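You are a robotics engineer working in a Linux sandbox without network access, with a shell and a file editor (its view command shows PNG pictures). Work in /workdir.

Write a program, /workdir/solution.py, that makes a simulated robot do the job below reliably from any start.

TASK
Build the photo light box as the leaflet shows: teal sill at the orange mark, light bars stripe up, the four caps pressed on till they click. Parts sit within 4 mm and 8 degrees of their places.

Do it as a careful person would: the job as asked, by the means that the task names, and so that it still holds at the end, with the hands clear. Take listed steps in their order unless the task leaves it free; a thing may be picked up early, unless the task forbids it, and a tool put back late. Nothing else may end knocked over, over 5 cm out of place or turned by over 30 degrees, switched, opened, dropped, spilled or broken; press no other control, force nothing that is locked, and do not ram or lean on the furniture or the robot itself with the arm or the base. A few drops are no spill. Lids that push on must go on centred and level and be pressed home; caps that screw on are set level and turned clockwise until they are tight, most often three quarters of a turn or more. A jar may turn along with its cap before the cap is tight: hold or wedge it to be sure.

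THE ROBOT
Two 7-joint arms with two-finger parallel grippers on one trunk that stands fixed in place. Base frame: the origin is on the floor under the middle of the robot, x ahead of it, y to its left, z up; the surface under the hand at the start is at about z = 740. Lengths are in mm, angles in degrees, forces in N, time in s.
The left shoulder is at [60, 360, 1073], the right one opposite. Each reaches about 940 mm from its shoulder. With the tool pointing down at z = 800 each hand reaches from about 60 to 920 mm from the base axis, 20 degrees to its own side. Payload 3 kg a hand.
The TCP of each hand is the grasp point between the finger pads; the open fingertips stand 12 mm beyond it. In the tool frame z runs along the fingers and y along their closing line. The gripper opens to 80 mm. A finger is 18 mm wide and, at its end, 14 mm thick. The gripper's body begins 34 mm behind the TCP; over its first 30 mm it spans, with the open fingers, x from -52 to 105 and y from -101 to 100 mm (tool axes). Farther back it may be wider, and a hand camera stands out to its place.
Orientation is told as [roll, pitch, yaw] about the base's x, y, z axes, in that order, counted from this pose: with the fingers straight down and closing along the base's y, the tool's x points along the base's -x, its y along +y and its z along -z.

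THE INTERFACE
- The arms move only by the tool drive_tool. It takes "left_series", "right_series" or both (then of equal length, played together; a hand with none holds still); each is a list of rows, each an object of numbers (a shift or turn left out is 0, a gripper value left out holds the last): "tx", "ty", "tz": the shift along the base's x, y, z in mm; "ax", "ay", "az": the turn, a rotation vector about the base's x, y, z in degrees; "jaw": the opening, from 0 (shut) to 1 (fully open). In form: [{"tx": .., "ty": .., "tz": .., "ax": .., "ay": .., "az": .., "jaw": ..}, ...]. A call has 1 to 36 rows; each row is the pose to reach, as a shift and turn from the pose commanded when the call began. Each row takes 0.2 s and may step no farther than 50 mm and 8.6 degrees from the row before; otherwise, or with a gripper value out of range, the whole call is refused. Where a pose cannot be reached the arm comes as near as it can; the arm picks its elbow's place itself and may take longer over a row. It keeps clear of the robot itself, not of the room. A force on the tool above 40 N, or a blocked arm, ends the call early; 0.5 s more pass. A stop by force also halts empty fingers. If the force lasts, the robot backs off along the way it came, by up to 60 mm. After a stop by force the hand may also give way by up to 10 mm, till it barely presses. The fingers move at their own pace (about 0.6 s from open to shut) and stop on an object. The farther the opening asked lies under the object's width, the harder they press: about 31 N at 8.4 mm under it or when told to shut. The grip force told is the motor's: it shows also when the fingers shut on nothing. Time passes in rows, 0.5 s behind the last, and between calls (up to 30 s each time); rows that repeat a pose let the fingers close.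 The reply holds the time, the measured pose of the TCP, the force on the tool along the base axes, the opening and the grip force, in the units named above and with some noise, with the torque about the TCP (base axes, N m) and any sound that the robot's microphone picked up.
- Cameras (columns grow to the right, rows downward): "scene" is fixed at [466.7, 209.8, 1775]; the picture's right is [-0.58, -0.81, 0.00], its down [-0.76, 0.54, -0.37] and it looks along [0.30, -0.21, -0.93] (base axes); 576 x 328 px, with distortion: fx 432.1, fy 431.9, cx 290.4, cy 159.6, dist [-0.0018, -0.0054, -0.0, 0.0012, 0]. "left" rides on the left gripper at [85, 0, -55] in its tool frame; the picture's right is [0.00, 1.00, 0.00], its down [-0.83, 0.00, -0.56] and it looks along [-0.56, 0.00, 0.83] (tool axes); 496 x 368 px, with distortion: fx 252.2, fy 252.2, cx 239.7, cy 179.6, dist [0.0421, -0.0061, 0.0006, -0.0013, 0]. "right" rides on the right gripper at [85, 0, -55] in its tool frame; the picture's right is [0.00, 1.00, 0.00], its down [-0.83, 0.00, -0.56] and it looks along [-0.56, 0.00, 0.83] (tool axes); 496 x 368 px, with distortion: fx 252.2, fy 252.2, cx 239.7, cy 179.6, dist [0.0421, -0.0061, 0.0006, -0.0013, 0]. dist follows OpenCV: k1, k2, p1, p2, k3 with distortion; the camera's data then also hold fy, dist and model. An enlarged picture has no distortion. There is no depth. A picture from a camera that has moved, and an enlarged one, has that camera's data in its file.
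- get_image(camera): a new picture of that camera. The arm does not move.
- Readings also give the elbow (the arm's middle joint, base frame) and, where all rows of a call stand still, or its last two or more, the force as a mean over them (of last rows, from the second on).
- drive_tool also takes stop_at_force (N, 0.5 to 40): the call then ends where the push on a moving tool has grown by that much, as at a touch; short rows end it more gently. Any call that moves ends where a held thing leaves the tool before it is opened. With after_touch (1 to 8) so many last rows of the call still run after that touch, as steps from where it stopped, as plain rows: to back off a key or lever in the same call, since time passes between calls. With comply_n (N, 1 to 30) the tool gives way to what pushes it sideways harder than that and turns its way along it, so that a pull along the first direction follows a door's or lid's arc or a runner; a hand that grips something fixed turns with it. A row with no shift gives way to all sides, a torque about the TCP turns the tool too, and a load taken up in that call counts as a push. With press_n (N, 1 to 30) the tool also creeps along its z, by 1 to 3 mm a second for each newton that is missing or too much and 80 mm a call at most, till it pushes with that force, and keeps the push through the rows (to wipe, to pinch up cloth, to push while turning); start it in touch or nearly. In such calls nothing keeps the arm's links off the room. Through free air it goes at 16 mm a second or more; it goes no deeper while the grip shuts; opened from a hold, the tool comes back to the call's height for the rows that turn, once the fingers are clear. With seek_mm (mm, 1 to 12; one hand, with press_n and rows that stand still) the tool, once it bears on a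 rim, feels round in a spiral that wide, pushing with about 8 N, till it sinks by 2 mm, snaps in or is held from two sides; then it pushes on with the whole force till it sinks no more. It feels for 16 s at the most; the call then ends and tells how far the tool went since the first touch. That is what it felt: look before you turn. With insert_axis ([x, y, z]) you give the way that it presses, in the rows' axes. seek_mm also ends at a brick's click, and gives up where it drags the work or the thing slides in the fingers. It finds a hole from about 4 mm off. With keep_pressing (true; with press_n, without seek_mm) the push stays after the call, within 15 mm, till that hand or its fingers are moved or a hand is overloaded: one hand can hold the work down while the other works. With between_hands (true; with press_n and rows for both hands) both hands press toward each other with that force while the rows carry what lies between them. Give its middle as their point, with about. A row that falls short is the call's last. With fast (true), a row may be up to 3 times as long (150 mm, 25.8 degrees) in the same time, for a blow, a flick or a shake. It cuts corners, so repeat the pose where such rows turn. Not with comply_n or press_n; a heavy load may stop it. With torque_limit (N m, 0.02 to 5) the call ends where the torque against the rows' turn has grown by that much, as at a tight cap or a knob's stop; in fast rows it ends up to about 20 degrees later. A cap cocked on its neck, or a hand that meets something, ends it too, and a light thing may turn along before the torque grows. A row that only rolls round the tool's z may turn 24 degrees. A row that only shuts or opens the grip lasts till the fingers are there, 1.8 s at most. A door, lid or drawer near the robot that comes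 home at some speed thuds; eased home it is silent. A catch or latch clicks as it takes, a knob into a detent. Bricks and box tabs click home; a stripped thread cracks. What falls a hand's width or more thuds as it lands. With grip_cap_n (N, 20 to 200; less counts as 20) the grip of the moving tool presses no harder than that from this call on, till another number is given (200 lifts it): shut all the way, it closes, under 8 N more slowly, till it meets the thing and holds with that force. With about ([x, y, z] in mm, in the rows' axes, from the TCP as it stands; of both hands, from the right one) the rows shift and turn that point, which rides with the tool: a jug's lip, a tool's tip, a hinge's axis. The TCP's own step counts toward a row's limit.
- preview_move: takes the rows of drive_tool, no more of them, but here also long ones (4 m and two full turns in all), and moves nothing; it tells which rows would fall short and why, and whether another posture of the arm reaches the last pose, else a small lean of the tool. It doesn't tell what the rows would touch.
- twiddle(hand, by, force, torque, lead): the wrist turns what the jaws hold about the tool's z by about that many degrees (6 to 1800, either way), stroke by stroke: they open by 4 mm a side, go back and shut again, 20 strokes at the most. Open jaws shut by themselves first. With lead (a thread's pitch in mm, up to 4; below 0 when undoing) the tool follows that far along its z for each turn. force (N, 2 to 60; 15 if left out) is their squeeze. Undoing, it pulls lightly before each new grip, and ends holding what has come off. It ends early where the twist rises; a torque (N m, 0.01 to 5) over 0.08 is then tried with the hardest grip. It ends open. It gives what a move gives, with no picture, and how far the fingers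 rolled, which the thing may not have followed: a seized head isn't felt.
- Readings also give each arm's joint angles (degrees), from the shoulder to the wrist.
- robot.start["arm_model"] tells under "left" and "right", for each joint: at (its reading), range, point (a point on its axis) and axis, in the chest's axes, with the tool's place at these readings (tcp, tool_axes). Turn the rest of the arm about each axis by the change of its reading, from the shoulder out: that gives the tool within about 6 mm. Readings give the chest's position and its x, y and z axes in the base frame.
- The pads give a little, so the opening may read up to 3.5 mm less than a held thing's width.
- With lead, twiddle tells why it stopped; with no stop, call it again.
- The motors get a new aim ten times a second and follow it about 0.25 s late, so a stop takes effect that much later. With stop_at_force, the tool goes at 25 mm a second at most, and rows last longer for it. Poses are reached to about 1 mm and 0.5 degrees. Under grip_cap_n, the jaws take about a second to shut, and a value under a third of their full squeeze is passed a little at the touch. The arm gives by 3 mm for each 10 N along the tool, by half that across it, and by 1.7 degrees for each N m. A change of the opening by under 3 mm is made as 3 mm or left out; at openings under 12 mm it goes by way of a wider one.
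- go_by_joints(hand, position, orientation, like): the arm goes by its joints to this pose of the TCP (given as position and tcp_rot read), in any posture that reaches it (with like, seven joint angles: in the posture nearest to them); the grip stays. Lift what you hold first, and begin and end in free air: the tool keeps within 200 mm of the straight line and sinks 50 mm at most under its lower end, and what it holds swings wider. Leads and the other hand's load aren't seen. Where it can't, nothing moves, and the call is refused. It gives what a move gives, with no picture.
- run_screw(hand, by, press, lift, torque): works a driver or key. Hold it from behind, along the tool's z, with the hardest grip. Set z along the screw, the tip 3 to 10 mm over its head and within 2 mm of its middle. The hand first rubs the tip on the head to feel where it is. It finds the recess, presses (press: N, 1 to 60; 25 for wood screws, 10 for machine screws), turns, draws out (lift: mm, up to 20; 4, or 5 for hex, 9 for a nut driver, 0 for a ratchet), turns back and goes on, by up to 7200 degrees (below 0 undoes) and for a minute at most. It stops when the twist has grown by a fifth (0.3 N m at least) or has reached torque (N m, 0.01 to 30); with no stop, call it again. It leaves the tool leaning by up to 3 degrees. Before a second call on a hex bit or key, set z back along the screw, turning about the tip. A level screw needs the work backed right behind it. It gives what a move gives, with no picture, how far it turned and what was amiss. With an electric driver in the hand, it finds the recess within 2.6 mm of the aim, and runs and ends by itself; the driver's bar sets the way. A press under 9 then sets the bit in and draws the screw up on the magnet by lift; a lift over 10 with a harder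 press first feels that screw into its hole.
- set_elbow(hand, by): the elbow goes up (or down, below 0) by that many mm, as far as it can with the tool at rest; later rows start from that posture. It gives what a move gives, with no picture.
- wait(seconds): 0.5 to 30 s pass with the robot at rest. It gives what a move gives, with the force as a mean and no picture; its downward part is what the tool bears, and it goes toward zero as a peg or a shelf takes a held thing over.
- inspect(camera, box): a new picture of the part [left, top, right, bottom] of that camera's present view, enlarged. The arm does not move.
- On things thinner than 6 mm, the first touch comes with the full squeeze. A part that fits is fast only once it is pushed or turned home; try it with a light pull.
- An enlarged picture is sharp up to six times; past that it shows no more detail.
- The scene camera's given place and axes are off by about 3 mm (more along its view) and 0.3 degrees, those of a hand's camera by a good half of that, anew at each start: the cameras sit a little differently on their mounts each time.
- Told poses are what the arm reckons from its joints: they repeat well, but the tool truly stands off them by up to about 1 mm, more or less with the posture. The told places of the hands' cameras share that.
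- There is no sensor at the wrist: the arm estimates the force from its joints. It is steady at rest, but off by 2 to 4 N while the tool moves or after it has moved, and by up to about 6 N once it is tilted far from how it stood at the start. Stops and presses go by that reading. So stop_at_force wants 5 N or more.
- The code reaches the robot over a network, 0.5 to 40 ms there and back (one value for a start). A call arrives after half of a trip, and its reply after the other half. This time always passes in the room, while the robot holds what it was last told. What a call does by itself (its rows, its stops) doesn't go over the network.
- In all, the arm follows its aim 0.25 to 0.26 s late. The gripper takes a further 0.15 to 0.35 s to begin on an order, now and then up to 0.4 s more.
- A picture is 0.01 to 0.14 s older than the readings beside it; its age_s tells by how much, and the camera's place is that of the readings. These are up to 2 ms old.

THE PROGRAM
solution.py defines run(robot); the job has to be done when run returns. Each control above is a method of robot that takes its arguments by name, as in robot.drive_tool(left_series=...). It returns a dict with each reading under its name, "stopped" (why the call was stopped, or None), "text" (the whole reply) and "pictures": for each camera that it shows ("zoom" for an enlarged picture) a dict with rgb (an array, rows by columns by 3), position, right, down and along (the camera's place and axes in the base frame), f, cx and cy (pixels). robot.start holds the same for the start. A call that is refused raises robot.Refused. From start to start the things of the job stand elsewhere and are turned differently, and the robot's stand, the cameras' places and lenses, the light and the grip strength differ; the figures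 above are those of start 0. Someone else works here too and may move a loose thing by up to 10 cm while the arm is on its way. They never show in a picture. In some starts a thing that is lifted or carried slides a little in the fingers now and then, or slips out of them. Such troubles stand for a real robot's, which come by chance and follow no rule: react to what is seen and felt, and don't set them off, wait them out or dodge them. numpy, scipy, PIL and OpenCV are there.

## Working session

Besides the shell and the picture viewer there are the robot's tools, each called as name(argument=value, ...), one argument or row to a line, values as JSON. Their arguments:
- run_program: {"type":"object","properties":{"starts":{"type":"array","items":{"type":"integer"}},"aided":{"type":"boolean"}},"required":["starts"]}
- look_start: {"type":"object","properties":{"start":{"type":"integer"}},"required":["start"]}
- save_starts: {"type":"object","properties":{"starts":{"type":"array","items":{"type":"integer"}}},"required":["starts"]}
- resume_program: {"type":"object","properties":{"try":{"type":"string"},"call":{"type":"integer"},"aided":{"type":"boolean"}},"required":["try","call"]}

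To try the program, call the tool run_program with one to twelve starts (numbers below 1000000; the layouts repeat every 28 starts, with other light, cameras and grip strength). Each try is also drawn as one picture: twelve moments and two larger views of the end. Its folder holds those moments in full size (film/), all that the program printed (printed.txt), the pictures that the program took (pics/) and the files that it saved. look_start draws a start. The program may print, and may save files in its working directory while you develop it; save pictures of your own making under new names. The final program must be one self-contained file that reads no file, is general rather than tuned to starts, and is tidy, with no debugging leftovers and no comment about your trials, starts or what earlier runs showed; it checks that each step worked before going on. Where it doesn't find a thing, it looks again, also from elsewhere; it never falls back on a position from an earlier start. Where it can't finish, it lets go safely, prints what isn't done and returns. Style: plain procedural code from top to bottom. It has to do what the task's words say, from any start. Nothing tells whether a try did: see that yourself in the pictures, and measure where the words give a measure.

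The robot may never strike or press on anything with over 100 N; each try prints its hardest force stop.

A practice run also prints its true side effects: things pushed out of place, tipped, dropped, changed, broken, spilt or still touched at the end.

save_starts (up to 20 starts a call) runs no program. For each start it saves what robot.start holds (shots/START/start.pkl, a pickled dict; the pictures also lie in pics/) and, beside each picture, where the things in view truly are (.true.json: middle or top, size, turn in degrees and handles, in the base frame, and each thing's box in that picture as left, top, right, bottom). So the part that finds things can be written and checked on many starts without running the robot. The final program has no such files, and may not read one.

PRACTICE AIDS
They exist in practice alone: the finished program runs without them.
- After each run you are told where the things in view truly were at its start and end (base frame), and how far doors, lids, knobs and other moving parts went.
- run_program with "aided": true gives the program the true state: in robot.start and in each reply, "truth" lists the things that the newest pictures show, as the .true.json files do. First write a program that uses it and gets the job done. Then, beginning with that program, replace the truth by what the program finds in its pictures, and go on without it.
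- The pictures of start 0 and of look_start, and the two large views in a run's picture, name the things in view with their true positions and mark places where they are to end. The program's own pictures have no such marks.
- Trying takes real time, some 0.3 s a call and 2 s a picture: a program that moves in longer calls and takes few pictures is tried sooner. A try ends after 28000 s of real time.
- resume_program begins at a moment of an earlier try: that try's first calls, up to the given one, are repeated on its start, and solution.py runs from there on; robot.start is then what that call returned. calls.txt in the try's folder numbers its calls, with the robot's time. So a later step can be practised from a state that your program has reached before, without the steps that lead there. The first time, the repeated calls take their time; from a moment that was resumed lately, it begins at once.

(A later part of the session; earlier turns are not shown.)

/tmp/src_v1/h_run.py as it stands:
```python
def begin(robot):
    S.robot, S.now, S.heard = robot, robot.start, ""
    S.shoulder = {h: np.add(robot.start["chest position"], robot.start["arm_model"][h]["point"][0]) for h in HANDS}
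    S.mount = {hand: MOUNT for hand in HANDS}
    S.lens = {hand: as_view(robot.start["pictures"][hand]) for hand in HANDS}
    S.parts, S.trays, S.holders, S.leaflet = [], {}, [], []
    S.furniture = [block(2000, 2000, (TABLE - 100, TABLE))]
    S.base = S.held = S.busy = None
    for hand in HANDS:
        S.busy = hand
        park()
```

```bash
cd /workdir && cat src/f_plan.py
```

```text
# ---------------------------------------------------------------- choosing a hand and a grip

# How far above its place a part first meets something.
ENTRY = dict(base=0, plinth=12, post=SOCKET_DEPTH, backdrop=POST_TOP - DECK, diffuser=POST_TOP - DECK,
             sill=POST_TOP - DECK, rail=27.5, bar=19.5, cap=9.5, roof=15)
DOUBTFUL = 200                          # the cost of a grip that is tried only where nothing else helps
TIPPED = ("plinth", "post", "cap")      # these can be tipped up between the fingers when they have fallen over


def open_width(name, skew=0):
    return KINDS[name].width + (16 if name in SLABS else 14 + abs(skew) / 2)


def hover_height(name):
    return ENTRY[name] + (46 if name in SLABS else 25)


def grip_of(way, skew=0):
    """The tool's pose in the frame of the part that it holds."""
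    return way.pads @ pose(turn=(skew, 0, 0)) @ pose(turn=(0, way.lean, 0)) @ DOWN @ pose(-PAD * UP)


def dip_of(lean):
    """How much lower the fingertips' corners come when the tool leans about the pads."""
    return 9.5 * np.sin(np.radians(abs(lean))) - PAD_TIP * (1 - np.cos(np.radians(lean)))


def ways_to_hold(hand, name):
    """The ways to hold a part: where the pads sit, how the tool leans and what that costs in sureness."""
    tall = name in SLABS or name == "post"
    ways = []
    for lean in (0, -10, 10, -20, 20, -30, 30) + (-40, 40, -45, 45, -50, 50) * (name != "roof"):
        dip = dip_of(lean)
        levels = (0, 6 + dip, 9) if name in BEAMS else (-12, -6, 0, 4) if name in PANELS else dict(
            sill=(0, 4), post=(0,)).get(name, (dip,))
        for along, higher, yaw in product((0, -15, 15, -30, 30, -45, 45) if name in SLABS + BEAMS else (0,), levels,
                                          range(0, 180, 15) if name == "roof" else (0,)):
            cost = (lean / (20 if tall else 12)) ** 2 + (along / 30) ** 2 + (higher - levels[0]) / 4
            pads = flat((along, 0, KINDS[name].grip_height + higher), yaw)
            ways.append(SimpleNamespace(pads=pads, lean=lean, cost=cost))
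    tools = np.array([grip_of(way) for way in ways])
    room = gaps(tools[:, None] @ np.array([s[0] for s in PALM]), np.array([s[1] for s in PALM]), KINDS[name].solids)
    for way, T in zip(ways, tools):
        view = foreseen(hand, T)
        way.cost += 3 * (not inside(view, project(view, KINDS[name].tips), 12).any())
    return [way for way, gap in zip(ways, room) if gap > 2]


def strain(hand, tools, heights):
    """What it costs the arm to stand at these heights above these tool poses."""
    cost = np.zeros(len(tools))
    for height in heights:
        span, twist, _, _ = posture(hand, raised(tools, height))
        here = (np.maximum(span - STRETCH_LIMIT + 30, 0) / 20) ** 2 + (np.maximum(np.abs(twist) - 135, 0) / 15) ** 2
        here += 0.002 * np.abs(twist - 45 * SIDE[hand])
        cost = np.maximum(cost, np.where((span < STRETCH_LIMIT) & (np.abs(twist) < TWIST_LIMIT - 4), here, np.inf))
    return cost


def way_out(pads):
    """The direction, as near to upward as may be, in which open fingers leave a part from these pads."""
    return unit(UP - pads[..., 2:3, 1] * pads[..., :3, 1])


def crowding(hand, part, tools, heights, out=UP, width=None):
    """What it costs to come so near to other things with open fingers, or to catch another part in shutting them."""
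    gap = np.min([clearance(hand, raised(raised(tools, h, out), 4), width or open_width(part.kind), leave_out=[part])
                  for h in heights], 0)
    pads = raised(tools, min(heights), out)[:, None] @ [pose((0, s * KINDS[part.kind].width / 2, PAD)) for s in SIGNS]
    caught = gaps(pads, np.tile((9, 1.5, 9), (2, 1)), part_solids([part])) < -0.5
    return np.where(gap > 3, (np.maximum(12 - gap, 0) / 4) ** 2 + 25 * caught, np.inf)


def whim(count):
    """Costs drawn by lot, so that a step that has failed is tried in other ways."""
    return np.random.default_rng(S.attempt).uniform(0, 4 * max(S.attempt - 1, 0), count)


def best_turns(hand, part, at, ways, heights, skews=(0,), falls=(0,)):
    """For each way to hold the part at that pose: the least cost, and the turn, skew and fall that give it."""
    turns = KINDS[part.kind].turns
    options = [(spun(360 * k / turns), skew) for k in range(turns) for skew in skews]
    tools = np.array([at @ turn @ grip_of(way, skew) for way in ways for turn, skew in options])
    out = way_out(np.array([at @ turn @ way.pads for way in ways for turn, _ in options]))
    base = np.tile([skew ** 2 / max(1.5 * max(skews), 1) for _, skew in options], len(ways))
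    base += strain(hand, tools, heights) + whim(len(tools)) + (tools[:, 2, 1] / 0.15) ** 2 * (turns == 24)
    costs = np.full((len(tools), len(falls)), np.inf)
    usable = np.isfinite(base) & (tools[:, 2, 2] < -0.5)
    for column, fall in enumerate(falls if usable.any() else ()):
        costs[usable, column] = base[usable] + fall / 3 + 3 * (fall > 0) + crowding(
            hand, part, tools[usable], {max(h, fall) for h in heights}, out[usable], open_width(part.kind, max(skews)))
    costs = costs.reshape(len(ways), -1)
    return costs.min(1), [options[i // len(falls)] + (falls[i % len(falls)],) for i in costs.argmin(1)]


def plan_for(hand, part, place, afresh=False):
    """The best way for that hand to bring the part to a place on the base: from where it is, or from a fresh grip."""
    name = part.kind
    ways = ways_to_hold(hand, name)
    skews = (0, -4, 4, -8, 8, -12, 12, -16, 16) if name in SLABS else (0,)
    falls = (0, 5, 10, 15, 20, 25, 30, 40, 50) if name in SLABS else (0,)
    top = hover_height(name)
    pick_cost, picks = best_turns(hand, part, part.at, ways, (0, 30, 60), skews)
    place_cost, places = best_turns(hand, part, S.base.at @ place, ways, (0, top / 2, top), falls=falls)
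    cost = np.array([way.cost for way in ways]) + (0 if afresh else pick_cost) + place_cost
    best = cost.argmin()
    return SimpleNamespace(action=fetch, cost=cost[best], hand=hand, part=part, way=ways[best], tries=0,
                           pick_turn=picks[best][0], skew=picks[best][1], place=place @ places[best][0],
                           fall=places[best][2])


def free_spot(hand, part, grips, pitches=(0,), room=14):
    """The best place on a tray for the part, pitched by one of these angles, that allows these grips; and its cost."""
    middle, half, _ = KINDS[part.kind].solids[0]
    half = half + (room - 14, 0, 0)
    lies = [pose(turn=(0, pitch, 0)) for pitch in pitches]
    lies = [raised(lie, np.abs(lie[2, :3]) @ half + S.base.at[2, 3] - TABLE) @ inv(middle) for lie in lies]
    spots = []
    for name, tray in S.trays.items():
        low, high = np.array([TRAYS[name]["x"], TRAYS[name]["y"]]).T
        poses = np.array([flat((x, y, 0), yaw) for x in range(low[0], high[0], 22) for y in range(low[1], high[1], 22)
                          for yaw in range(0, 360, 45)])
        poses = (poses[:, None] @ lies).reshape(-1, 4, 4)
        centres, extent = (poses @ middle)[:, :2, 3], np.abs(poses[:, :2, :3]) @ half + 10
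        poses = tray @ poses[((centres - extent > low) & (centres + extent < high)).all(1)]
        spots += list(poses[gaps((poses @ middle)[:, None], half[None], S.holders + part_solids([part])) > 14])
    spots = np.reshape(spots, (-1, 4, 4))
    cost = norm(spots[:, :3, 3] - part.at[:3, 3]) / 200 + 1 - (spots @ grips[0])[:, :3, 0] @ (part.at @ grips[0])[:3, 0]
    for grip in grips:
        cost += np.where((spots @ grip)[:, 2, 2] < -0.4, strain(hand, spots @ grip, (0, 60)), np.inf)
    spots, cost = spots[np.isfinite(cost)], cost[np.isfinite(cost)]
    if not len(spots):
        return part.origin, np.inf
    cost += sum(crowding(hand, part, spots @ grip, (0,)) for grip in grips)
    return spots[cost.argmin()], cost.min()


def fallen(part):
    return tilt_of(part.at) > 50


def slanted(height, lean, back, cost=0, pitches=(0,), then=()):
    """A way to hold a part from any side; pitches: how it is put down; then: the grips that are to follow."""
    return SimpleNamespace(pads=pose(height * UP + put(pose(turn=(0, lean, 0)), back * UP)), lean=lean,
                           cost=cost + back / 3, pitches=pitches, then=list(then))


def ways_to_right(part):
    """The ways to tip a fallen part up by a quarter turn, or else to lay it down where that can be done."""
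    post = part.kind == "post"
    height = KINDS["post"].grip_height if post else KINDS[part.kind].solids[0][0][2, 3]
    sides = [(s, back) for s in SIGNS for back in (3, 6, 9, 12)]
    if tilt_of(part.at) > 135:
        ways = [slanted(height, s * 135, back, 0, (-s * 108,)) for s, back in sides]
        return ways + [slanted(height, 180, 3, 30, (180,), [grip_of(slanted(height, -135, 9))])]
    tipping = slanted(height, -55 if post else -45, 9)
    return [slanted(height, s * lean, back, lean / 20, (0,) if post else (-s * 18,))
            for s, back in sides for lean in ((45, 55, 65) if post else (45,))] + [
        slanted(along, s * lean, back, 30 + abs(lean - 90) / 5, (-s * 90,), [spun(90 + s * 90) @ grip_of(tipping)])
        for s, back in sides for lean in range(50, 131, 10) for along in (range(10, 126, 15) if post else (height,))]


def plan_to_shift(hand, part, skews=(0,)):
    """The best way for that hand to put the part down in the open, nearer to upright if it has fallen over."""
    ways = ways_to_right(part) if fallen(part) else [
        SimpleNamespace(**vars(way), pitches=(0,), then=[]) for way in ways_to_hold(hand, part.kind)]
    costs, picks = best_turns(hand, part, part.at, ways, (0, 30, 60), skews)
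    costs += [way.cost for way in ways]
    best = SimpleNamespace(cost=np.inf)
    for index in np.argsort(costs):
        if costs[index] + 5 >= best.cost:
            break
        spot, cost = free_spot(hand, part, [grip_of(ways[index])] + ways[index].then, ways[index].pitches)
        if costs[index] + cost < best.cost:
            best = SimpleNamespace(action=fetch, cost=costs[index] + cost, hand=hand, part=part, way=ways[index],
                                   pick_turn=picks[index][0], skew=picks[index][1], place=None, spot=spot)
    return best


def sides_of(name):
    """Frames in the middle of a box-shaped part, turned in all 24 ways, with its half sizes along their axes."""
    middle, half, _ = KINDS[name].solids[0]
    frames = [middle @ pose(turn=turn) for turn in Rotation.create_group("O").as_rotvec(degrees=True)]
    return [(frame, (half @ np.abs(frame[:3, :3])).round(1)) for frame in frames]


def ways_to_grab(part):
    """The ways to take a plate or a beam by any edge from above, with the fingers askew to it if need be."""
    ways = []
    for (frame, (length, width, height)), skew, lean in product(
            sides_of(part.kind), range(-65, 66, 5), (0, -20, 20, -40, 40)):
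        askew, plate, lying = pose(turn=(skew, 0, 0)), width < 2, part.at @ frame
        axes, gain = lying @ askew @ pose(turn=(0, lean, 0)), (lying @ askew - lying)[2, 2]
        if width > 15 or axes[2, 2] < 0.55 or (gain < -0.05 if plate else abs(skew) > 30):
            continue
        upright = frame[2, 2] > 0.5 or (frame[2, 2] < -0.5 and part.kind != "bar")
        cost = (skew / (25 if plate else 12)) ** 2 + (lean / 20) ** 2 + 12 * (not upright)
        for along, depth in product(np.unique(np.linspace(-1, 1, 7) * max(length - 14, 0)),
                                    (3, 6) if height < 2 else (7, 12, 17)):
            edge, bite, slope = frame @ pose((along, 0, height)), depth + dip_of(lean), np.tan(np.radians(skew))
            ways.append(SimpleNamespace(
                edge=edge, skew=skew, lean=lean, depth=depth, upright=upright, rise=2 * height * gain * plate,
                pads=edge @ askew @ pose((0, (0.8 - bite / 2) * slope, PAD_TIP - depth)),
                opening=2 * width + (bite + 2) * abs(slope) + 11,
                cost=cost + (along / 30) ** 2 + 60 / depth + DOUBTFUL * (depth < 12 and abs(skew) > 50)))
    return ways


def plan_to_grab(hand, part, place):
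    """The best way for that hand to take a plate or a beam however it lies."""
    best, ways = SimpleNamespace(cost=np.inf), ways_to_grab(part)
    then = plan_for(hand, part, place, afresh=True) if part.kind in SLABS else SimpleNamespace(cost=0)
    tools = np.array([part.at @ grip_of(way) for way in ways])
    costs = strain(hand, tools, (0, 60)) + [way.cost + then.cost for way in ways] + whim(len(ways))
    costs[clearance(hand, raised(tools, 4), 10, leave_out=[part]) < -4] = np.inf
    for index in np.argsort(costs):
        way = ways[index]
        if costs[index] >= best.cost:
            break
        if gaps(*arm_boxes(hand, tools[[index]], PALM), moved(part.at, KINDS[part.kind].solids))[0] > 3:
            out = way_out(part.at @ way.pads)
            cost = costs[index] + crowding(hand, part, tools[[index]], (0, 25), out, way.opening)[0]
            if cost < best.cost:
                best = SimpleNamespace(action=salvage, cost=cost, hand=hand, part=part, way=way, place=None,
                                       spot=part.at, then=then)
    return best


def plan_to_take(parts, place):
    """The plan to right a fallen part, else to bring one to the place, else to get one out of where it lies badly."""
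    standing = [part for part in parts if not fallen(part)]
    for some, planner in (([part for part in parts if fallen(part) and part.kind in TIPPED], plan_to_shift),
                          (standing, lambda hand, part: plan_for(hand, part, place)),
                          ([part for part in standing if part.kind not in SLABS], plan_to_shift),
                          ([part for part in parts if part.kind == "post"],
                           lambda hand, part: plan_to_shift(hand, part, (-20, 20, -40, 40))),
                          ([part for part in parts if part.kind in SLABS + BEAMS],
                           lambda hand, part: plan_to_grab(hand, part, place))):
        plans = [planner(hand, part) for hand in S.hands for part in some]
        if any(np.isfinite(plan.cost) for plan in plans):
            return min(plans, key=lambda plan: plan.cost)
    return None


def ways_to_touch(part):
    """The ways to rest both fingertips, or one of an open hand, on top of the part; the best first."""
    solid = KINDS[part.kind].solids[0]
    points, normals = skin(solid, 400)
    points = (0.7 * points + 0.3 * normals * dot(points, normals))[normals @ part.at[2, :3] > 0.8]
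    points = put(part.at @ solid[0], points[::len(points) // 16 + 1])
    leans = [(0, 0, 0)] + [put(spun(way), (lean, 0, 0)) for lean in (18, 36, 52) for way in range(0, 360, 45)]
    turns = np.array([pose(turn=lean) @ spun(yaw) @ DOWN for lean in leans for yaw in range(0, 360, 20)])
    ways = []
    for hand, side in product(S.hands if len(points) else (), (0, -1, 1)):
        tips = (0, 47 * side, PAD + PAD_TIP) - np.clip(10 * turns[:, 2, :3], -1, 1) * (9.5, 7.5 if side else 14.5, 0)
        tools = np.repeat(turns[None], len(points), 0)
        tools[..., :3, 3] = points[:, None] - np.einsum("nij,nj->ni", turns[:, :3, :3], tips)
        cost = np.add.outer(2 * norm((points - points.mean(0)) / solid[1].max()), 10 * (1 + turns[:, 2, 2])).ravel()
        tools = tools.reshape(-1, 4, 4)
        cost += strain(hand, tools, (0, 50)) + abs(side) + whim(len(tools))
        for height in (6, 25, 50):
            for some in np.array_split(np.flatnonzero(np.isfinite(cost)), 8):
                cost[some[clearance(hand, raised(tools[some], height), 80 * abs(side)) < 4]] = np.inf
        ways += [SimpleNamespace(cost=cost[k], hand=hand, tool=tools[k], opening=80 * abs(side))
                 for k in np.argsort(cost)[:100] if np.isfinite(cost[k])]
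    return sorted(ways, key=lambda way: way.cost)


def settled(part, at):
    """How a part that is let go at that pose comes to lie on what is under it."""
    middle, half, _ = KINDS[part.kind].solids[0]
    place, solids = (at @ middle)[:3, 3], S.furniture[:-1] + part_solids([part])
    poses = np.array([pose(place, (*tilt, 0)) for tilt in product(range(-21, 22, 3), repeat=2)])
    poses = poses @ pose(-place) @ at @ middle
    for step in 16 * 0.5 ** np.arange(7):
        poses = raised(poses, np.where(gaps(poses[:, None], half[None], solids) > 0, -step, step)[:, None])
    return poses[poses[:, 2, 3].argmin()] @ inv(middle)


def sure(plan):
    return plan is not None and plan.cost < DOUBTFUL


def plan_to_drag(part, place):
    """The plan to draw a part with a fingertip along a free way, to where a hand can take it."""
    start, ways = part.at, ways_to_touch(part)
    middle, half, is_round = KINDS[part.kind].solids[0]
    inward, lengthwise = unit(S.shoulder[nearest_hand(start[:3, 3])] - start[:3, 3]), start[:3, half.argmax()]
    lengthwise = unit(lengthwise * (1, 1, 0) + (1e-3, 0, 0))
    shifts = [put(spun(way), length * lengthwise) for length in (45, 80, 120) for way in np.arange(0, 360, 22.5)]
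    for by in sorted(shifts, key=lambda by: norm(by) / 60 - 2 * unit(by) @ inward):
        path = np.array([pose(t * by) for t in np.linspace(0, 1, 9)])
        room = gaps((path @ raised(start, 3) @ middle)[:, None], half[None] * (1 - 0.2 * is_round * (1 - UP)),
                    S.furniture[:-1] + part_solids([part]))
        along = put(inv(S.bench), (path[-1] @ start @ middle)[:3, 3])[0]
        if room.min() < min(room[0], 2) - 1.5 or not S.front < along < S.back + 60:
            continue
        way = next((way for way in ways if in_reach(way.hand, path @ way.tool).all() and clearance(
            way.hand, raised(path @ way.tool, 2), way.opening, leave_out=[part]).min() > 3), None)
        part.at = settled(part, pose(0.85 * by) @ start) if part.kind in SLABS else pose(0.75 * by) @ start
        helps = way and sure(plan_to_take([part], place))
        part.at = start
        if helps:
            return SimpleNamespace(action=drag, part=part, by=by, **vars(way))
    return None


def choose(parts, place):
    plan = plan_to_take(parts, place)
    for part in parts:
        plan = plan if sure(plan) else plan_to_drag(part, place) or plan
    if not plan:
        raise Stuck(f"no hand can get at the {parts[0].kind}")
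    return plan
```

```bash
cd /workdir && cat src/h_run.py
```

```text
# ---------------------------------------------------------------- the job

def begin(robot):
    S.robot, S.now, S.heard, S.attempt = robot, robot.start, [], 0
    S.shoulder = {h: np.add(robot.start["chest position"], robot.start["arm_model"][h]["point"][0]) for h in HANDS}
    S.hands, S.mount = HANDS, {hand: MOUNT for hand in HANDS}
    S.lens = {hand: as_view(robot.start["pictures"][hand]) for hand in HANDS}
    S.parts, S.trays, S.holders, S.leaflet = [], {}, [], []
    S.furniture = [block(2000, 2000, (TABLE - 100, TABLE))]
    S.base = S.held = S.busy = S.plan = None


def park_both():
    for hand in sorted(HANDS, key=lambda hand: hand != S.busy):
        S.busy = hand
        park(hand)


def back_off():
    """After a mishap: notes a part that is gone from the fingers, and lifts the hand clear."""
    hand = S.busy
    if hand is None:
        return
    act("wait", seconds=1.5)
    if S.held and not holding(hand):
        S.held.lost = True
        let_go(hand)
    elif not S.held and opening(hand) < 15:
        set_opening(hand, 26)
    if norm((tool(other_hand(hand)) - parking(other_hand(hand)))[:3, 3]) > 30:
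        withdraw(other_hand(hand))
    if tool(hand)[2, 3] < TABLE + 280:
        shift(hand, (40 if S.held else 90) * UP, 8, stop_at_force=25)


def persist(step, *arguments):
    """Does a step; after a mishap it backs off, looks for the base if that has moved, and tries again."""
    for S.attempt in range(12):
        try:
            if S.attempt:
                back_off()
            if S.base and S.base.lost:
                find_base_again()
            return step(*arguments)
        except Stuck:
            raise
        except Trouble as trouble:
            print(f"Trying again: {trouble}.")
            last = trouble
    raise last


def next_move(name, place):
    """Plans for the parts of a kind as they were last seen or, if no hand gets at them so, after another look."""
    for part in loose(name):
        if part.lost:
            find_again(part)
    if not placed(*KINDS):
        draw_base_near()
    try:
        return choose(loose(name), place)
    except Stuck:
        for part in loose(name):
            find_again(part)
        return choose(loose(name), place)


def install(name, place):
    """Fills one place with a part of that kind."""
    for _ in range(8):
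        if not S.held:
            S.plan = next_move(name, place)
            if name == "roof":
                measure_opening(S.plan.hand)
            S.plan.action(S.plan)
        if S.held and S.plan.action is salvage:
            stand_up(S.plan)
        if S.held and S.plan.place is None:
            set_down(S.busy, S.plan.spot)
        elif S.held and (S.plan.tries < 4 or name in SLABS):
            return seat(S.plan)
        elif S.held:
            set_down(S.busy, free_spot(S.busy, S.held, [inv(S.held.in_hand)])[0])
    raise Trouble(f"the {name} does not come to lie so that it can be put in")


def build():
    """Goes through the leaflet's steps. A part that others hem in waits till they are in, as long as it still fits."""
    waiting = []
    for name, places in STEPS:
        for late, place in waiting:
            if LATEST[late] == name:
                persist(install, late, place)
        for place in sorted(places, key=lambda place: -norm((S.base.at @ place)[:2, 3])):
            try:
                persist(install, name, place)
            except Stuck:
                if name not in LATEST:
                    raise
                waiting.append((name, place))


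def retire():
    """Puts back what is still in the hand and takes the hands out of the way."""
    if S.held:
        set_down(S.busy, S.held.origin)
    park_both()


def run(robot):
    begin(robot)
    try:
        persist(park_both)
        persist(survey)
        for hand in S.hands:
            persist(calibrate, hand)
        for name in TRAYS:
            persist(take_stock, name)
        build()
        print("The light box is built.")
    except Trouble as trouble:
        left = [name for name, places in STEPS if len(placed(name)) < len(places)]
        print(f"Stopped, as {trouble}. Not yet in place: {', '.join(left)}.")
    try:
        persist(retire)
    except Trouble as trouble:
        print(f"The hands could not be taken out of the way: {trouble}.")
```

```bash
cd /workdir && cat src/g_build.py
```

```text
# ---------------------------------------------------------------- measuring a part from close by

def landmarks(part):
    """A few points on the part that a picture of it should show."""
    if part.kind == "post" and part.place is not None:
        return put(part.at, corners([block(9, 9, (SHOULDER - 15, SHOULDER)), block(4, 4, (POST_LENGTH,) * 2)]))
    return put(part.at, corners(KINDS[part.kind].solids))


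def look(hand, part, margin=8):
    return picture(hand, [part], landmarks(part), margin)


def measure(part, views, spread, search):
    """The part's pose from pictures of it, and the share of its edges that agree."""
    pivot = pose((0 if part.kind in SLABS else KINDS[part.kind].grip_height) * UP)
    return fit(views, KINDS[part.kind].outline, part.at, spread, search, pivot)


def near_tip(part):
    """The tip of the held part that is nearest to the hand's camera."""
    return max(KINDS[part.kind].tips, key=lambda tip: put(part.in_hand, tip)[0])


def upper_corner(part):
    return near_tip(part) + 2 * KINDS[part.kind].solids[0][1][2] * UP


def swung(hand, angle):
    """Where the held part is if it has swung by that angle between the pads."""
    return tool(hand) @ pose(PAD * UP, (0, angle, 0)) @ pose(-PAD * UP) @ S.held.in_hand


def measure_in_hand(hand, swings=(0,)):
    """Finds how the held part sits between the pads: as before, or slid down and swung by about these angles.

    Tells whether that was clearly seen. A plate shows only its edge here, so it is not looked for at other angles.
    """
    part, kind, post = S.held, KINDS[S.held.kind], S.held.kind == "post"
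    guesses = [raised(swung(hand, swing), -slide) for slide in ((1, 6, 12) if post else (2, 8)) for swing in swings]
    views = [picture(hand, [part], np.vstack([corners(moved(T, kind.solids)) for T in guesses]), 9)]
    if part.kind in SLABS:
        views.append(picture(hand, [part], put(guesses[0], [near_tip(part), upper_corner(part)]), 8))
    elif post:
        views.append(picture(hand, [part], np.array(guesses)[:, :3, 3], 22))
    elif part.kind == "roof":
        views.append(picture(hand, [part], corners(moved(guesses[0], kind.solids[1:])), 9))
    views = [dict(view, faint=post) for view in views]
    T, pivot = views[0]["tool"], inv(part.in_hand) @ pose(PAD * UP)
    pivot = pose(pivot[:3, 3], (0, 0, yaw_of(pivot)))
    spin = 1.5 if part.kind == "roof" else 0.3
    snug = (0.9, 0.3, 0.6, 0.4, 0.4, spin) if part.kind in SLABS else (0.3, 0.3, 0.3, 0.4, 0.4, spin)
    wide = (1, 0.4, 6, 0.4, 0.4 if part.kind in SLABS else 5, spin)
    at, support = fit(views, kind.outline, T @ part.in_hand, snug, snug, pivot)
    slid, better = max((fit(views, kind.outline, guess, wide, wide, pivot) for guess in guesses), key=lambda f: f[1])
    if max(support, better) < 0.45 and len(swings) < 4 and part.kind not in SLABS:
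        return measure_in_hand(hand, range(-40, 41, 10))
    if max(support, better) > 0.3:
        part.in_hand = inv(T) @ (slid if better > support + (0.04 if post else 0.1) else at)
    return max(support, better) > 0.5


def follow_slide(hand, slides=(0,)):
    """Finds by which of these amounts the held plate has slid down, and tells whether it still hangs level.

    Its foot is hard to see over the box, so this goes by its upper corner or, where that does not show, its upper edge.
    """
    part, corner = S.held, upper_corner(S.held)
    poses = [raised(tool(hand) @ part.in_hand, -slide) for slide in slides]
    view = picture(hand, [part], np.array([put(T, corner) for T in poses]), 7)
    end = fixed([line(corner - (0, 1.2, 0), corner + (0, 1.2, 0), 20)])
    seen = np.minimum([fit([view], end, T, (0.4, 0.3, 0.4, 0, 0, 0))[1] for T in poses], 0.6)
    if seen.max() > 0.45:
        part.in_hand = inv(tool(hand)) @ poses[seen.argmax()]
        return True
    top = fixed([rectangle(69.45, 1.5, corner[2], (100, 20), 0.4)])
    view = picture(hand, [part], put(poses[0], [corner * (0.72, 1, 1)]), 11)
    at, support = fit([view], top, poses[0], (0.2, 0.3, 0.2, 0, 10, 0), (0, 0.5, 0, 0, 20, 0),
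                      pose(put(inv(part.in_hand), PAD * UP)))
    return support > 0.4 and abs(turn_of(inv(poses[0]) @ at)[1]) < 6


def squared_up(in_hand, name):
    """How a part that stands so between the open pads will sit once they have shut on it."""
    pads, across = pose(PAD * UP), in_hand[1, :3]
    is_round = KINDS[name].turns == 24 or name == "roof"
    flat_side = unit(across * ((1, 1, 0) if is_round else np.abs(across) == np.abs(across).max()))
    turn = np.degrees(np.cross(in_hand[:3, :3] @ flat_side, (0, 1, 0)))
    in_hand = pads @ pose(turn=turn) @ inv(pads) @ in_hand
    return pose((0, -(in_hand @ KINDS[name].solids[0][0])[1, 3], 0)) @ in_hand


# ---------------------------------------------------------------- taking a part and letting go of it

def close_in(hand, goal, out=UP, bite=20):
    """Brings the open fingers round what they are to take; tells whether they got there."""
    go_to(hand, raised(goal, bite + 25, out), 20)
    follow(hand, [raised(goal, bite, out)], 20)
    align(hand, raised(goal, bite, out), [PAD * UP], 0.6)
    stopped = shift(hand, goal[:3, 3] - tool(hand)[:3, 3], 4, stop_at_force=10)
    return not stopped or norm((goal - tool(hand))[:3, 3]) < 2.5


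def reach_for(hand, part, reach, out, width):
    """Looks at the part from close by, twice, and brings the fingers round it."""
    if S.busy == hand and twisted(hand):
        park(hand)
    set_opening(hand, width)
    stand = raised(part.at @ reach, 60, out)
    travel(hand, viewpoint(hand, stand, landmarks(part), [part], part.at if part.kind in SLABS else None))
    first = look(hand, part, 10)
    at, support = measure(part, [first], part.spread, part.spread)
    if support < 0.45:
        raise missing(part)
    part.at = at
    if not close_in(hand, at @ reach, out, 32 if part.kind in PANELS else 20):
        raise missing(part)
    second, spread = look(hand, part), np.r_[1.5, 1.5, 1.5, part.spread[3:] / 6]
    if measure(part, [second], spread, spread)[1] < 0.3:
        raise missing(part)
    part.at = part.origin = measure(part, [first, second], spread, spread)[0]


def take(hand, part):
    """Shuts the fingers on the part between them and lifts it a little."""
    set_opening(hand, 0)
    part.in_hand = squared_up(inv(tool(hand)) @ part.at, part.kind)
    S.held = part
    gripped = holding(hand) and opening(hand) <= thickness(part, part.in_hand) + 6
    if not gripped or shift(hand, 30 * UP, 4, stop_at_force=25):
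        let_go(hand)
        raise missing(part)


def fetch(plan):
    hand, part = plan.hand, plan.part
    part.at = part.at @ plan.pick_turn
    out = way_out(part.at @ plan.way.pads)
    reach_for(hand, part, grip_of(plan.way, plan.skew), out, open_width(part.kind, plan.skew))
    take(hand, part)
    if not measure_in_hand(hand) and part.kind in SLABS:
        grip_afresh(plan)
    if part.kind in PANELS and tilt_of(part.at) < 10:
        lean_inward(hand)


def lean_inward(hand):
    """Leans the held panel's top toward the robot, so that it cannot topple off the far side of its tray."""
    at = tool(hand) @ S.held.in_hand
    lean = pose(turn=(8 * np.sign(at[:3, 1] @ at[:3, 3]), 0, 0))
    follow(hand, [at @ lean @ inv(S.held.in_hand)], 8)


def let_go(hand):
    part, S.held = S.held, None
    part.at = tool(hand) @ part.in_hand
    set_opening(hand, max(open_width(part.kind), opening(hand) + 8))


def lower(hand, depth, force):
    """Goes straight down by that much, slowly at both ends; tells whether something stopped it."""
    start = tool(hand)
    slow = np.arange(1, min(depth, 9), 1.0)
    end = np.arange(depth, max(depth - 7, slow.max(initial=0)), -1.0)[::-1]
    depths = np.r_[slow, np.arange(slow.max(initial=0) + 4, end.min(initial=depth), 4.0), end]
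    return drive(hand, [raised(start, -d) for d in depths], stop_at_force=force)


def set_down(hand, at):
    """Sets the held part down at that pose, away from the box, and lets go of it."""
    part = S.held
    travel(hand, raised(at, 35) @ inv(part.in_hand))
    lower(hand, 38, 6)
    let_go(hand)
    part.origin, part.lost = at, True
    shift(hand, 70 * UP, 10)


def drag(plan):
    """Draws a part along under a fingertip."""
    hand, part = plan.hand, plan.part
    set_opening(hand, plan.opening)
    travel(hand, raised(plan.tool, 50))
    follow(hand, [raised(plan.tool, 12)], 15)
    part.lost = True
    if lower(hand, 22, 6):
        low = raised(tool(hand), -5)
        drive(hand, [low] * 2 + between(low, pose(plan.by) @ low, 6))
        part.at = part.origin = pose(plan.by) @ part.at
    shift(hand, 60 * UP, 10)


def grip_afresh(plan):
    """Stands the held plate on a tray, lets it settle between the fingers and takes it as planned."""
    hand, part, reach = plan.hand, plan.part, grip_of(plan.way)
    spot, cost = free_spot(hand, part, [reach, inv(part.in_hand)], room=30)
    if not np.isfinite(cost):
        return
    travel(hand, raised(spot, 45) @ inv(part.in_hand))
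    lower(hand, 50, 6)
    part.at, S.held = spot, None
    for _ in range(3):
        spot = part.at
        set_opening(hand, 11)
        follow(hand, [spot @ reach], 8)
        align(hand, spot @ reach, [PAD * UP], 1)
        set_opening(hand, 0)
        at, support = measure(part, [look(hand, part, 25)], (12, 1, 1, 0.5, 0.2, 0.5), (25, 1.5, 1, 0, 0, 0))
        part.at = spot @ pose(((inv(spot) @ at)[0, 3] * (support > 0.45), 0, 0))
        if norm((part.at - spot)[:3, 3]) < 3:
            break
    take(hand, part)
    measure_in_hand(hand)


# ---------------------------------------------------------------- getting a fallen plate or beam back

def meeting(giver, held, taken):
    """Where to hold a part for the other hand, so that both tools lean alike toward each other; and what it costs."""
    at, a, b = np.eye(4), held[:3, 2], taken[:3, 2]
    at[:3, :3] = Rotation.align_vectors([unit(np.array([0.3, 0, -1])), (0, -SIDE[giver], 0)],
                                        [unit(a + b), unit(a - b)])[0].as_matrix()
    middle = np.r_[np.clip(S.base.at[0, 3], 450, 660), np.clip(S.held.origin[1, 3], -120, 120), TABLE + 310]
    at[:3, 3] = middle - put(at, (held + taken)[:3, 3] / 2)
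    hand = PALM + finger_solids(50)
    gap = gaps(*arm_boxes(giver, (at @ held)[None], hand), moved(at @ taken, hand))[0]
    cost = strain(giver, (at @ held)[None], (0,))[0] + strain(other_hand(giver), (at @ taken)[None], (0,))[0]
    return at, cost - a @ b + (30 - gap) / 5 if gap > 8 else np.inf


def withdraw(hand):
    set_opening(hand, 45)
    shift(hand, -70 * tool(hand)[:3, 2], 12)
    park(hand)


def hand_over(grips):
    """Passes the held part to the other hand, which takes it with the best of these grips."""
    giver, taker, part, held = S.busy, other_hand(S.busy), S.held, inv(S.held.in_hand)
    grip = min(grips, key=lambda grip: meeting(giver, held, grip)[1])
    at, cost = meeting(giver, held, grip)
    if not np.isfinite(cost):
        raise Trouble(f"the hands cannot turn the {part.kind} over")
    travel(giver, at @ held)
    part.at, width = tool(giver) @ part.in_hand, thickness(part, inv(grip)) + 24
    set_opening(taker, width)
    go_to(taker, max((part.at @ grip @ pose((0, 45 * s, -80)) for s in SIGNS), key=lambda T: T[2, 3] - T[0, 3]))
    rest()
    views, spread = [look(taker, part, 40)], (8, 1, 8, 1 if part.kind in SLABS else 8, 6, 1)
    fits = [fit(views, KINDS[part.kind].outline, swung(giver, swing), spread, spread, held @ pose(PAD * UP))
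            for swing in range(-40, 41, 10)]
    at, support = max(fits, key=lambda f: f[1] - norm(turn_of(inv(part.at) @ f[0])) / 200)
    if support > 0.45:
        part.at, part.in_hand = at, inv(tool(giver)) @ at
    if norm(turn_of(part.in_hand @ held)) > 12:
        raise Trouble(f"the {part.kind} has swung in the fingers")
    follow(taker, [part.at @ grip @ pose(-45 * UP)], 20)
    if not drive(taker, between(tool(taker), part.at @ grip, 5, True), stop_at_force=14):
        set_opening(taker, 0)
    if opening(taker) > width - 12 or not holding(taker, inv(grip)):
        raise Trouble(f"the {taker} hand did not get hold of the {part.kind}")
    part.in_hand, S.busy = squared_up(inv(tool(taker)) @ part.at, part.kind), taker
    withdraw(giver)


def same_poses(name):
    """The turns of a plate or a beam that leave it as it was."""
    middle = KINDS[name].solids[0][0]
    turns = [(0, 0, 0), (0, 0, 180)] + [(180, 0, 0), (0, 180, 0)] * (name != "bar")
    return [middle @ pose(turn=turn) @ inv(middle) for turn in turns]


def turn_upright(hand):
    """Has the other hand hold the part by an end or a corner and roll it, and takes it back by its upper side."""
    part, half = S.held, KINDS[S.held.kind].solids[0][1]
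    ends = [grip_of(SimpleNamespace(pads=frame @ pose((s * (length - 16), 0, height - 10 - 6 * abs(s))), lean=45 * s))
            for frame, (length, width, height) in sides_of(part.kind) if width == half.min() and height == half.max()
            for s in (SIGNS if length > 20 else (0,))]
    uppers = [turn @ pose(KINDS[part.kind].grip_height * UP) @ DOWN @ pose(-PAD * UP) for turn in same_poses(part.kind)]
    if S.busy == hand:
        hand_over([min(ends, key=lambda end: meeting(hand, inv(part.in_hand), end)[1] + min(
            meeting(other_hand(hand), end, grip)[1] for grip in uppers))])
    hand_over(uppers)


def salvage(plan):
    """Takes a plate or a beam as it lies."""
    hand, part, way = plan.hand, plan.part, plan.way
    reach_for(hand, part, grip_of(way), way_out(part.at @ way.pads), way.opening)
    if way.rise > 2:
        set_opening(hand, 0)
        shift(hand, way.rise * UP, 2, stop_at_force=25)
        pads = way.edge @ pose((PAD_TIP - way.depth - 2) * UP)
        part.at = tool(hand) @ inv(grip_of(SimpleNamespace(pads=pads, lean=way.lean)))
    take(hand, part)


def stand_up(plan):
    """Gets a salvaged part upright between the fingers; a plate is then taken afresh, a beam is to be put down."""
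    hand, part = plan.hand, plan.part
    if not plan.way.upright:
        turn_upright(hand)
    plan.way.upright = True
    part.in_hand = max((part.in_hand @ turn for turn in same_poses(part.kind)), key=lambda T: np.trace(T @ DOWN))
    part.at = tool(hand) @ part.in_hand
    if part.kind in SLABS:
        grip_afresh(plan.then)
        S.plan = plan.then
    else:
        plan.spot = free_spot(hand, part, [inv(part.in_hand)])[0]


# ---------------------------------------------------------------- the base

def working_spot():
    """Where between the trays the hands reach the base well."""
    room = part_solids([S.base]) + [solid for name, tray in S.trays.items()
                                    for solid in moved(tray, [block(TRAYS[name]["x"], TRAYS[name]["y"], (-8, 20))])]
    shifts = put(S.bench, [(x, y, 0) for x in range(-200, 151, 5) for y in range(-100, 101, 5)]) - S.bench[:3, 3]
    cost = 0.02 * norm(shifts) ** 2
    for name, weight in (("rail", 2), ("bar", 1)):
        away = S.base.at[:3, 3] + shifts - S.shoulder[nearest_hand(tray_middle(name))]
        cost += weight * np.maximum(norm(away[:, :2]) - 690, 0) ** 2
    for by in shifts[np.argsort(cost)]:
        at, way = pose(by) @ S.base.at, np.array([[pose(t * by + 16 * UP) @ S.base.at] for t in (0.3, 0.6, 1)])
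        along = put(inv(S.bench) @ at, corners([block(95, 95, 0)]))[:, 0]
        if not by.any() or (gaps(way, np.array([[95.0, 95, 16]]), room).min() > 12
                            and along.min() > S.front - 20 and along.max() < S.back + 15):
            return at
    return S.base.at


def measure_base(hand, turn=3):
    """Measures the base anew; gives its pose as this hand sees it from where it stands."""
    at, support = measure(S.base, [look(hand, S.base)], (2, 2, 1.5, 0.3, 0.3, 0.5), (6, 6, 2, 0, 0, turn))
    if support < 0.4:
        raise missing(S.base)
    S.base.at = flat(at[:3, 3], yaw_of(at))
    return at


def draw_base_near():
    """Slides the bare base by its peg to where both hands can work on it."""
    way = (working_spot() - S.base.at)[:3, 3]
    if norm(way) < 15:
        return
    hand = nearest_hand(S.base.at[:3, 3])
    ways = ways_to_hold(hand, "base")
    facing = spun(heading(hand, S.base.at[:3, 3]) - yaw_of(S.base.at))
    tools = np.array([facing @ grip_of(way) for way in ways])
    cost = strain(hand, S.base.at @ tools, (0, 60)) + crowding(hand, S.base, S.base.at @ tools, (0,))
    if not np.isfinite(cost.min()):
        return
    reach = tools[(cost + [way.cost for way in ways]).argmin()]
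    set_opening(hand, 26)
    travel(hand, raised(S.base.at @ reach, 90))
    measure_base(hand)
    if not close_in(hand, S.base.at @ reach):
        raise missing(S.base)
    set_opening(hand, 0)
    if opening(hand) < 5:
        raise missing(S.base)
    shift(hand, 3 * UP, 2)
    start = tool(hand)[:3, 3]
    for _ in range(4):
        if not shift(hand, start + way - tool(hand)[:3, 3], 2.5, stop_at_force=16):
            break
    S.base.at = pose((tool(hand)[:3, 3] - start) * (1, 1, 0)) @ S.base.at
    set_opening(hand, 26)
    shift(hand, 120 * UP, 25)
    rest()
    measure_base(hand, turn=10)


# ---------------------------------------------------------------- putting a part in its place

NUDGES = [(0, 0, 0), (0, 0, 0), (0.8, 0.6, 0), (-0.8, -0.6, 0), (0.8, -0.6, 0), (-0.8, 0.6, 0)]


def measure_placed(hand, parts, near):
    """Measures parts of the box anew, from two sides."""
    points, views = np.vstack([landmarks(part) for part in parts]), []
    for shun in (False, True):
        travel(hand, viewpoint(hand, near, points, parts, shun=tool(hand) if shun else None))
        rest()
        views.append([look(hand, part) for part in parts])
    for part, both in zip(parts, zip(*views)):
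        at, support = measure(part, both, (2, 2, 1.5, 0.5, 0.5, 1), (4, 4, 2, 0, 0, 1.5 * (part.kind in BEAMS)))
        if support < 0.3:
            raise missing(S.base)
        part.at = at


def measure_opening(hand):
    """Looks at the rails and bars between which the roof is to go."""
    over = drawn_in(hand, flat(S.base.at[:3, 3], heading(hand, S.base.at[:3, 3])) @ pose((-30, 0, 290)) @ DOWN)
    travel(hand, over)
    set_opening(hand, 80)
    measure_placed(hand, placed(*BEAMS), over)


def find_place(hand, name, place, hover):
    """Looks at what the part is to meet and gives its place in the room."""
    if name == "roof":
        beams = placed(*BEAMS)
        errors = [inv(S.base.at @ beam.place) @ beam.at for beam in beams]
        off = sum(error[1, 3] * beam.at[:3, 1] for error, beam in zip(errors, beams)) / 2
        return pose(off * (1, 1, 0)) @ S.base.at @ spun(np.mean([yaw_of(e) for e in errors])) @ place
    if name in ("plinth", "post"):
        rim = put(S.base.at @ pose(place[:3, 3] * (1, 1, 0)), SOCKET_EDGES[:, :3] - (PITCH, PITCH, 0))
        rim = rim if name == "post" else put(S.base.at, all_round(SOCKET_EDGES)[::4, :3])
        travel(hand, viewpoint(hand, hover, rim, [S.base]))
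        rest()
        base = measure_base(hand)
        if name == "plinth":
            return S.base.at @ place
        guess = base @ pose((place[0, 3] - PITCH, place[1, 3] - PITCH, 0))
        at, support = fit([picture(hand, [S.base], rim, 12)], fixed([SOCKET_EDGES]), guess, (1.5, 1.5, 0, 0, 0, 0),
                          (2, 2, 0, 0, 0, 0))
        mouth = put(at if support > 0.6 else guess, (PITCH, PITCH, DECK))
        return flat(mouth - SOCKET_DEPTH * UP, yaw_of(base @ place))
    posts = [min(placed("post"), key=lambda post: norm(post.place[:2, 3] - tip[:2]))
             for tip in put(place, KINDS[name].tips)]
    measure_placed(hand, posts, hover)
    seen = np.array([put(post.at, SHOULDER * UP) for post in posts])
    meant = np.array([put(S.base.at @ post.place, SHOULDER * UP) for post in posts])
    a, b = meant - meant.mean(0), seen - seen.mean(0)
    turn = np.degrees(np.arctan2(np.cross(a, b)[:, 2].sum(), dot(a[:, :2], b[:, :2]).sum()))
    return flat(seen.mean(0), turn) @ pose(-meant.mean(0)) @ S.base.at @ place


def heights_over(hand, target):
    """How high the held part's tips still are over their places."""
    return put(inv(target) @ tool(hand) @ S.held.in_hand, KINDS[S.held.kind].tips)[:, 2]


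def press_cap(hand, target):
    """Pushes on till the cap is heard to snap, or bears a firm push at its full depth."""
    before = S.now[hand + "_force"][2]
    for _ in range(14):
        if any("snap" in sound or "click" in sound for sound in S.heard):
            return True
        if S.now[hand + "_force"][2] - min(before, 0) > 28 or drive(hand, [raised(tool(hand), -1.5)] * 2):
            break
    return heights_over(hand, target).mean() < 0.3


def insert(plan, target):
    """Lowers the held part from over its place into it; tells whether it went all the way."""
    hand, part, name = plan.hand, plan.part, plan.part.kind
    if name in SLABS and not follow_slide(hand, np.arange(0, 18, 1.5)) and plan.tries < 3:
        return False
    tips = put(part.in_hand, KINDS[name].tips)
    if name in SLABS:
        align(hand, raised(target, ENTRY[name] + 32) @ inv(part.in_hand), tips, 0.5)
        if lower(hand, 28, 7):
            return False
    align(hand, raised(target, ENTRY[name] + 4) @ inv(part.in_hand), tips, 0.3)
    if name in SLABS:
        lower(hand, 19, 8)
        if plan.tries < 4 and not follow_slide(hand):
            return False
    S.heard = []
    for force in (8, 13):
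        lower(hand, heights_over(hand, target).mean() + (0 if plan.fall else 3) - plan.fall, force)
        if not plan.fall + 2.5 < heights_over(hand, target).mean() < ENTRY[name] - (1 if name == "cap" else 3):
            break
    if name == "cap":
        if heights_over(hand, target).mean() > 4.5:
            act("drive_tool", **{hand + "_series": [{}] * 2}, press_n=12, seek_mm=3, insert_axis=[0, 0, -1])
        return heights_over(hand, target).mean() < 4.5 and press_cap(hand, target)
    may_fall = 15 if name in SLABS else dict(post=18, roof=2.5).get(name, 4)
    return heights_over(hand, target).mean() < plan.fall + may_fall


def in_place(hand, part):
    """Whether a part that was let go is seen where it belongs, from here or from farther off."""
    for again in (False, True):
        if again:
            travel(hand, viewpoint(hand, raised(tool(hand), 30), landmarks(part), [part],
                                   part.at if part.kind in SLABS else None))
        rest()
        at, support = measure(part, [look(hand, part)], (2, 2, 2, 1, 1, 1), (2, 2, 4, 1, 1, 1))
        off = norm(put(at, KINDS[part.kind].tips) - put(part.at, KINDS[part.kind].tips)).max()
        if support > (0.42 if part.kind in SLABS else 0.55) and off < 4 + 3 * again:
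            return True
    return False


def seat(plan):
    hand, part, name = plan.hand, plan.part, plan.part.kind
    nudge, before = NUDGES[plan.tries % len(NUDGES)], part.in_hand
    plan.tries += 1
    target = find_place(hand, name, plan.place, raised(S.base.at @ plan.place, hover_height(name)) @ inv(before))
    aim = target @ pose(nudge)
    aside = (-0.3, 0.3)[plan.tries % 2] * (S.base.at - aim)[:3, 3] * (1, 1, 0) * (name == "post")
    travel(hand, drawn_in(hand, pose(aside) @ raised(aim, hover_height(name)) @ inv(before)))
    if name not in SLABS:
        measure_in_hand(hand, (0, -8, 8) if plan.tries > 1 else (0,))
    if norm(turn_of(inv(before) @ part.in_hand)) > 12:
        raise Trouble(f"the {name} has swung in the fingers")
    if not insert(plan, aim):
        shift(hand, (hover_height(name) - heights_over(hand, target).mean()) * UP, 8)
        if name in SLABS:
            grip_afresh(plan)
        raise Trouble(f"the {name} did not go in")
    let_go(hand)
    part.at, part.place = target, plan.place
    shift(hand, 70 * UP, 15)
    if not in_place(hand, part):
        part.place = None
        raise missing(part)
```

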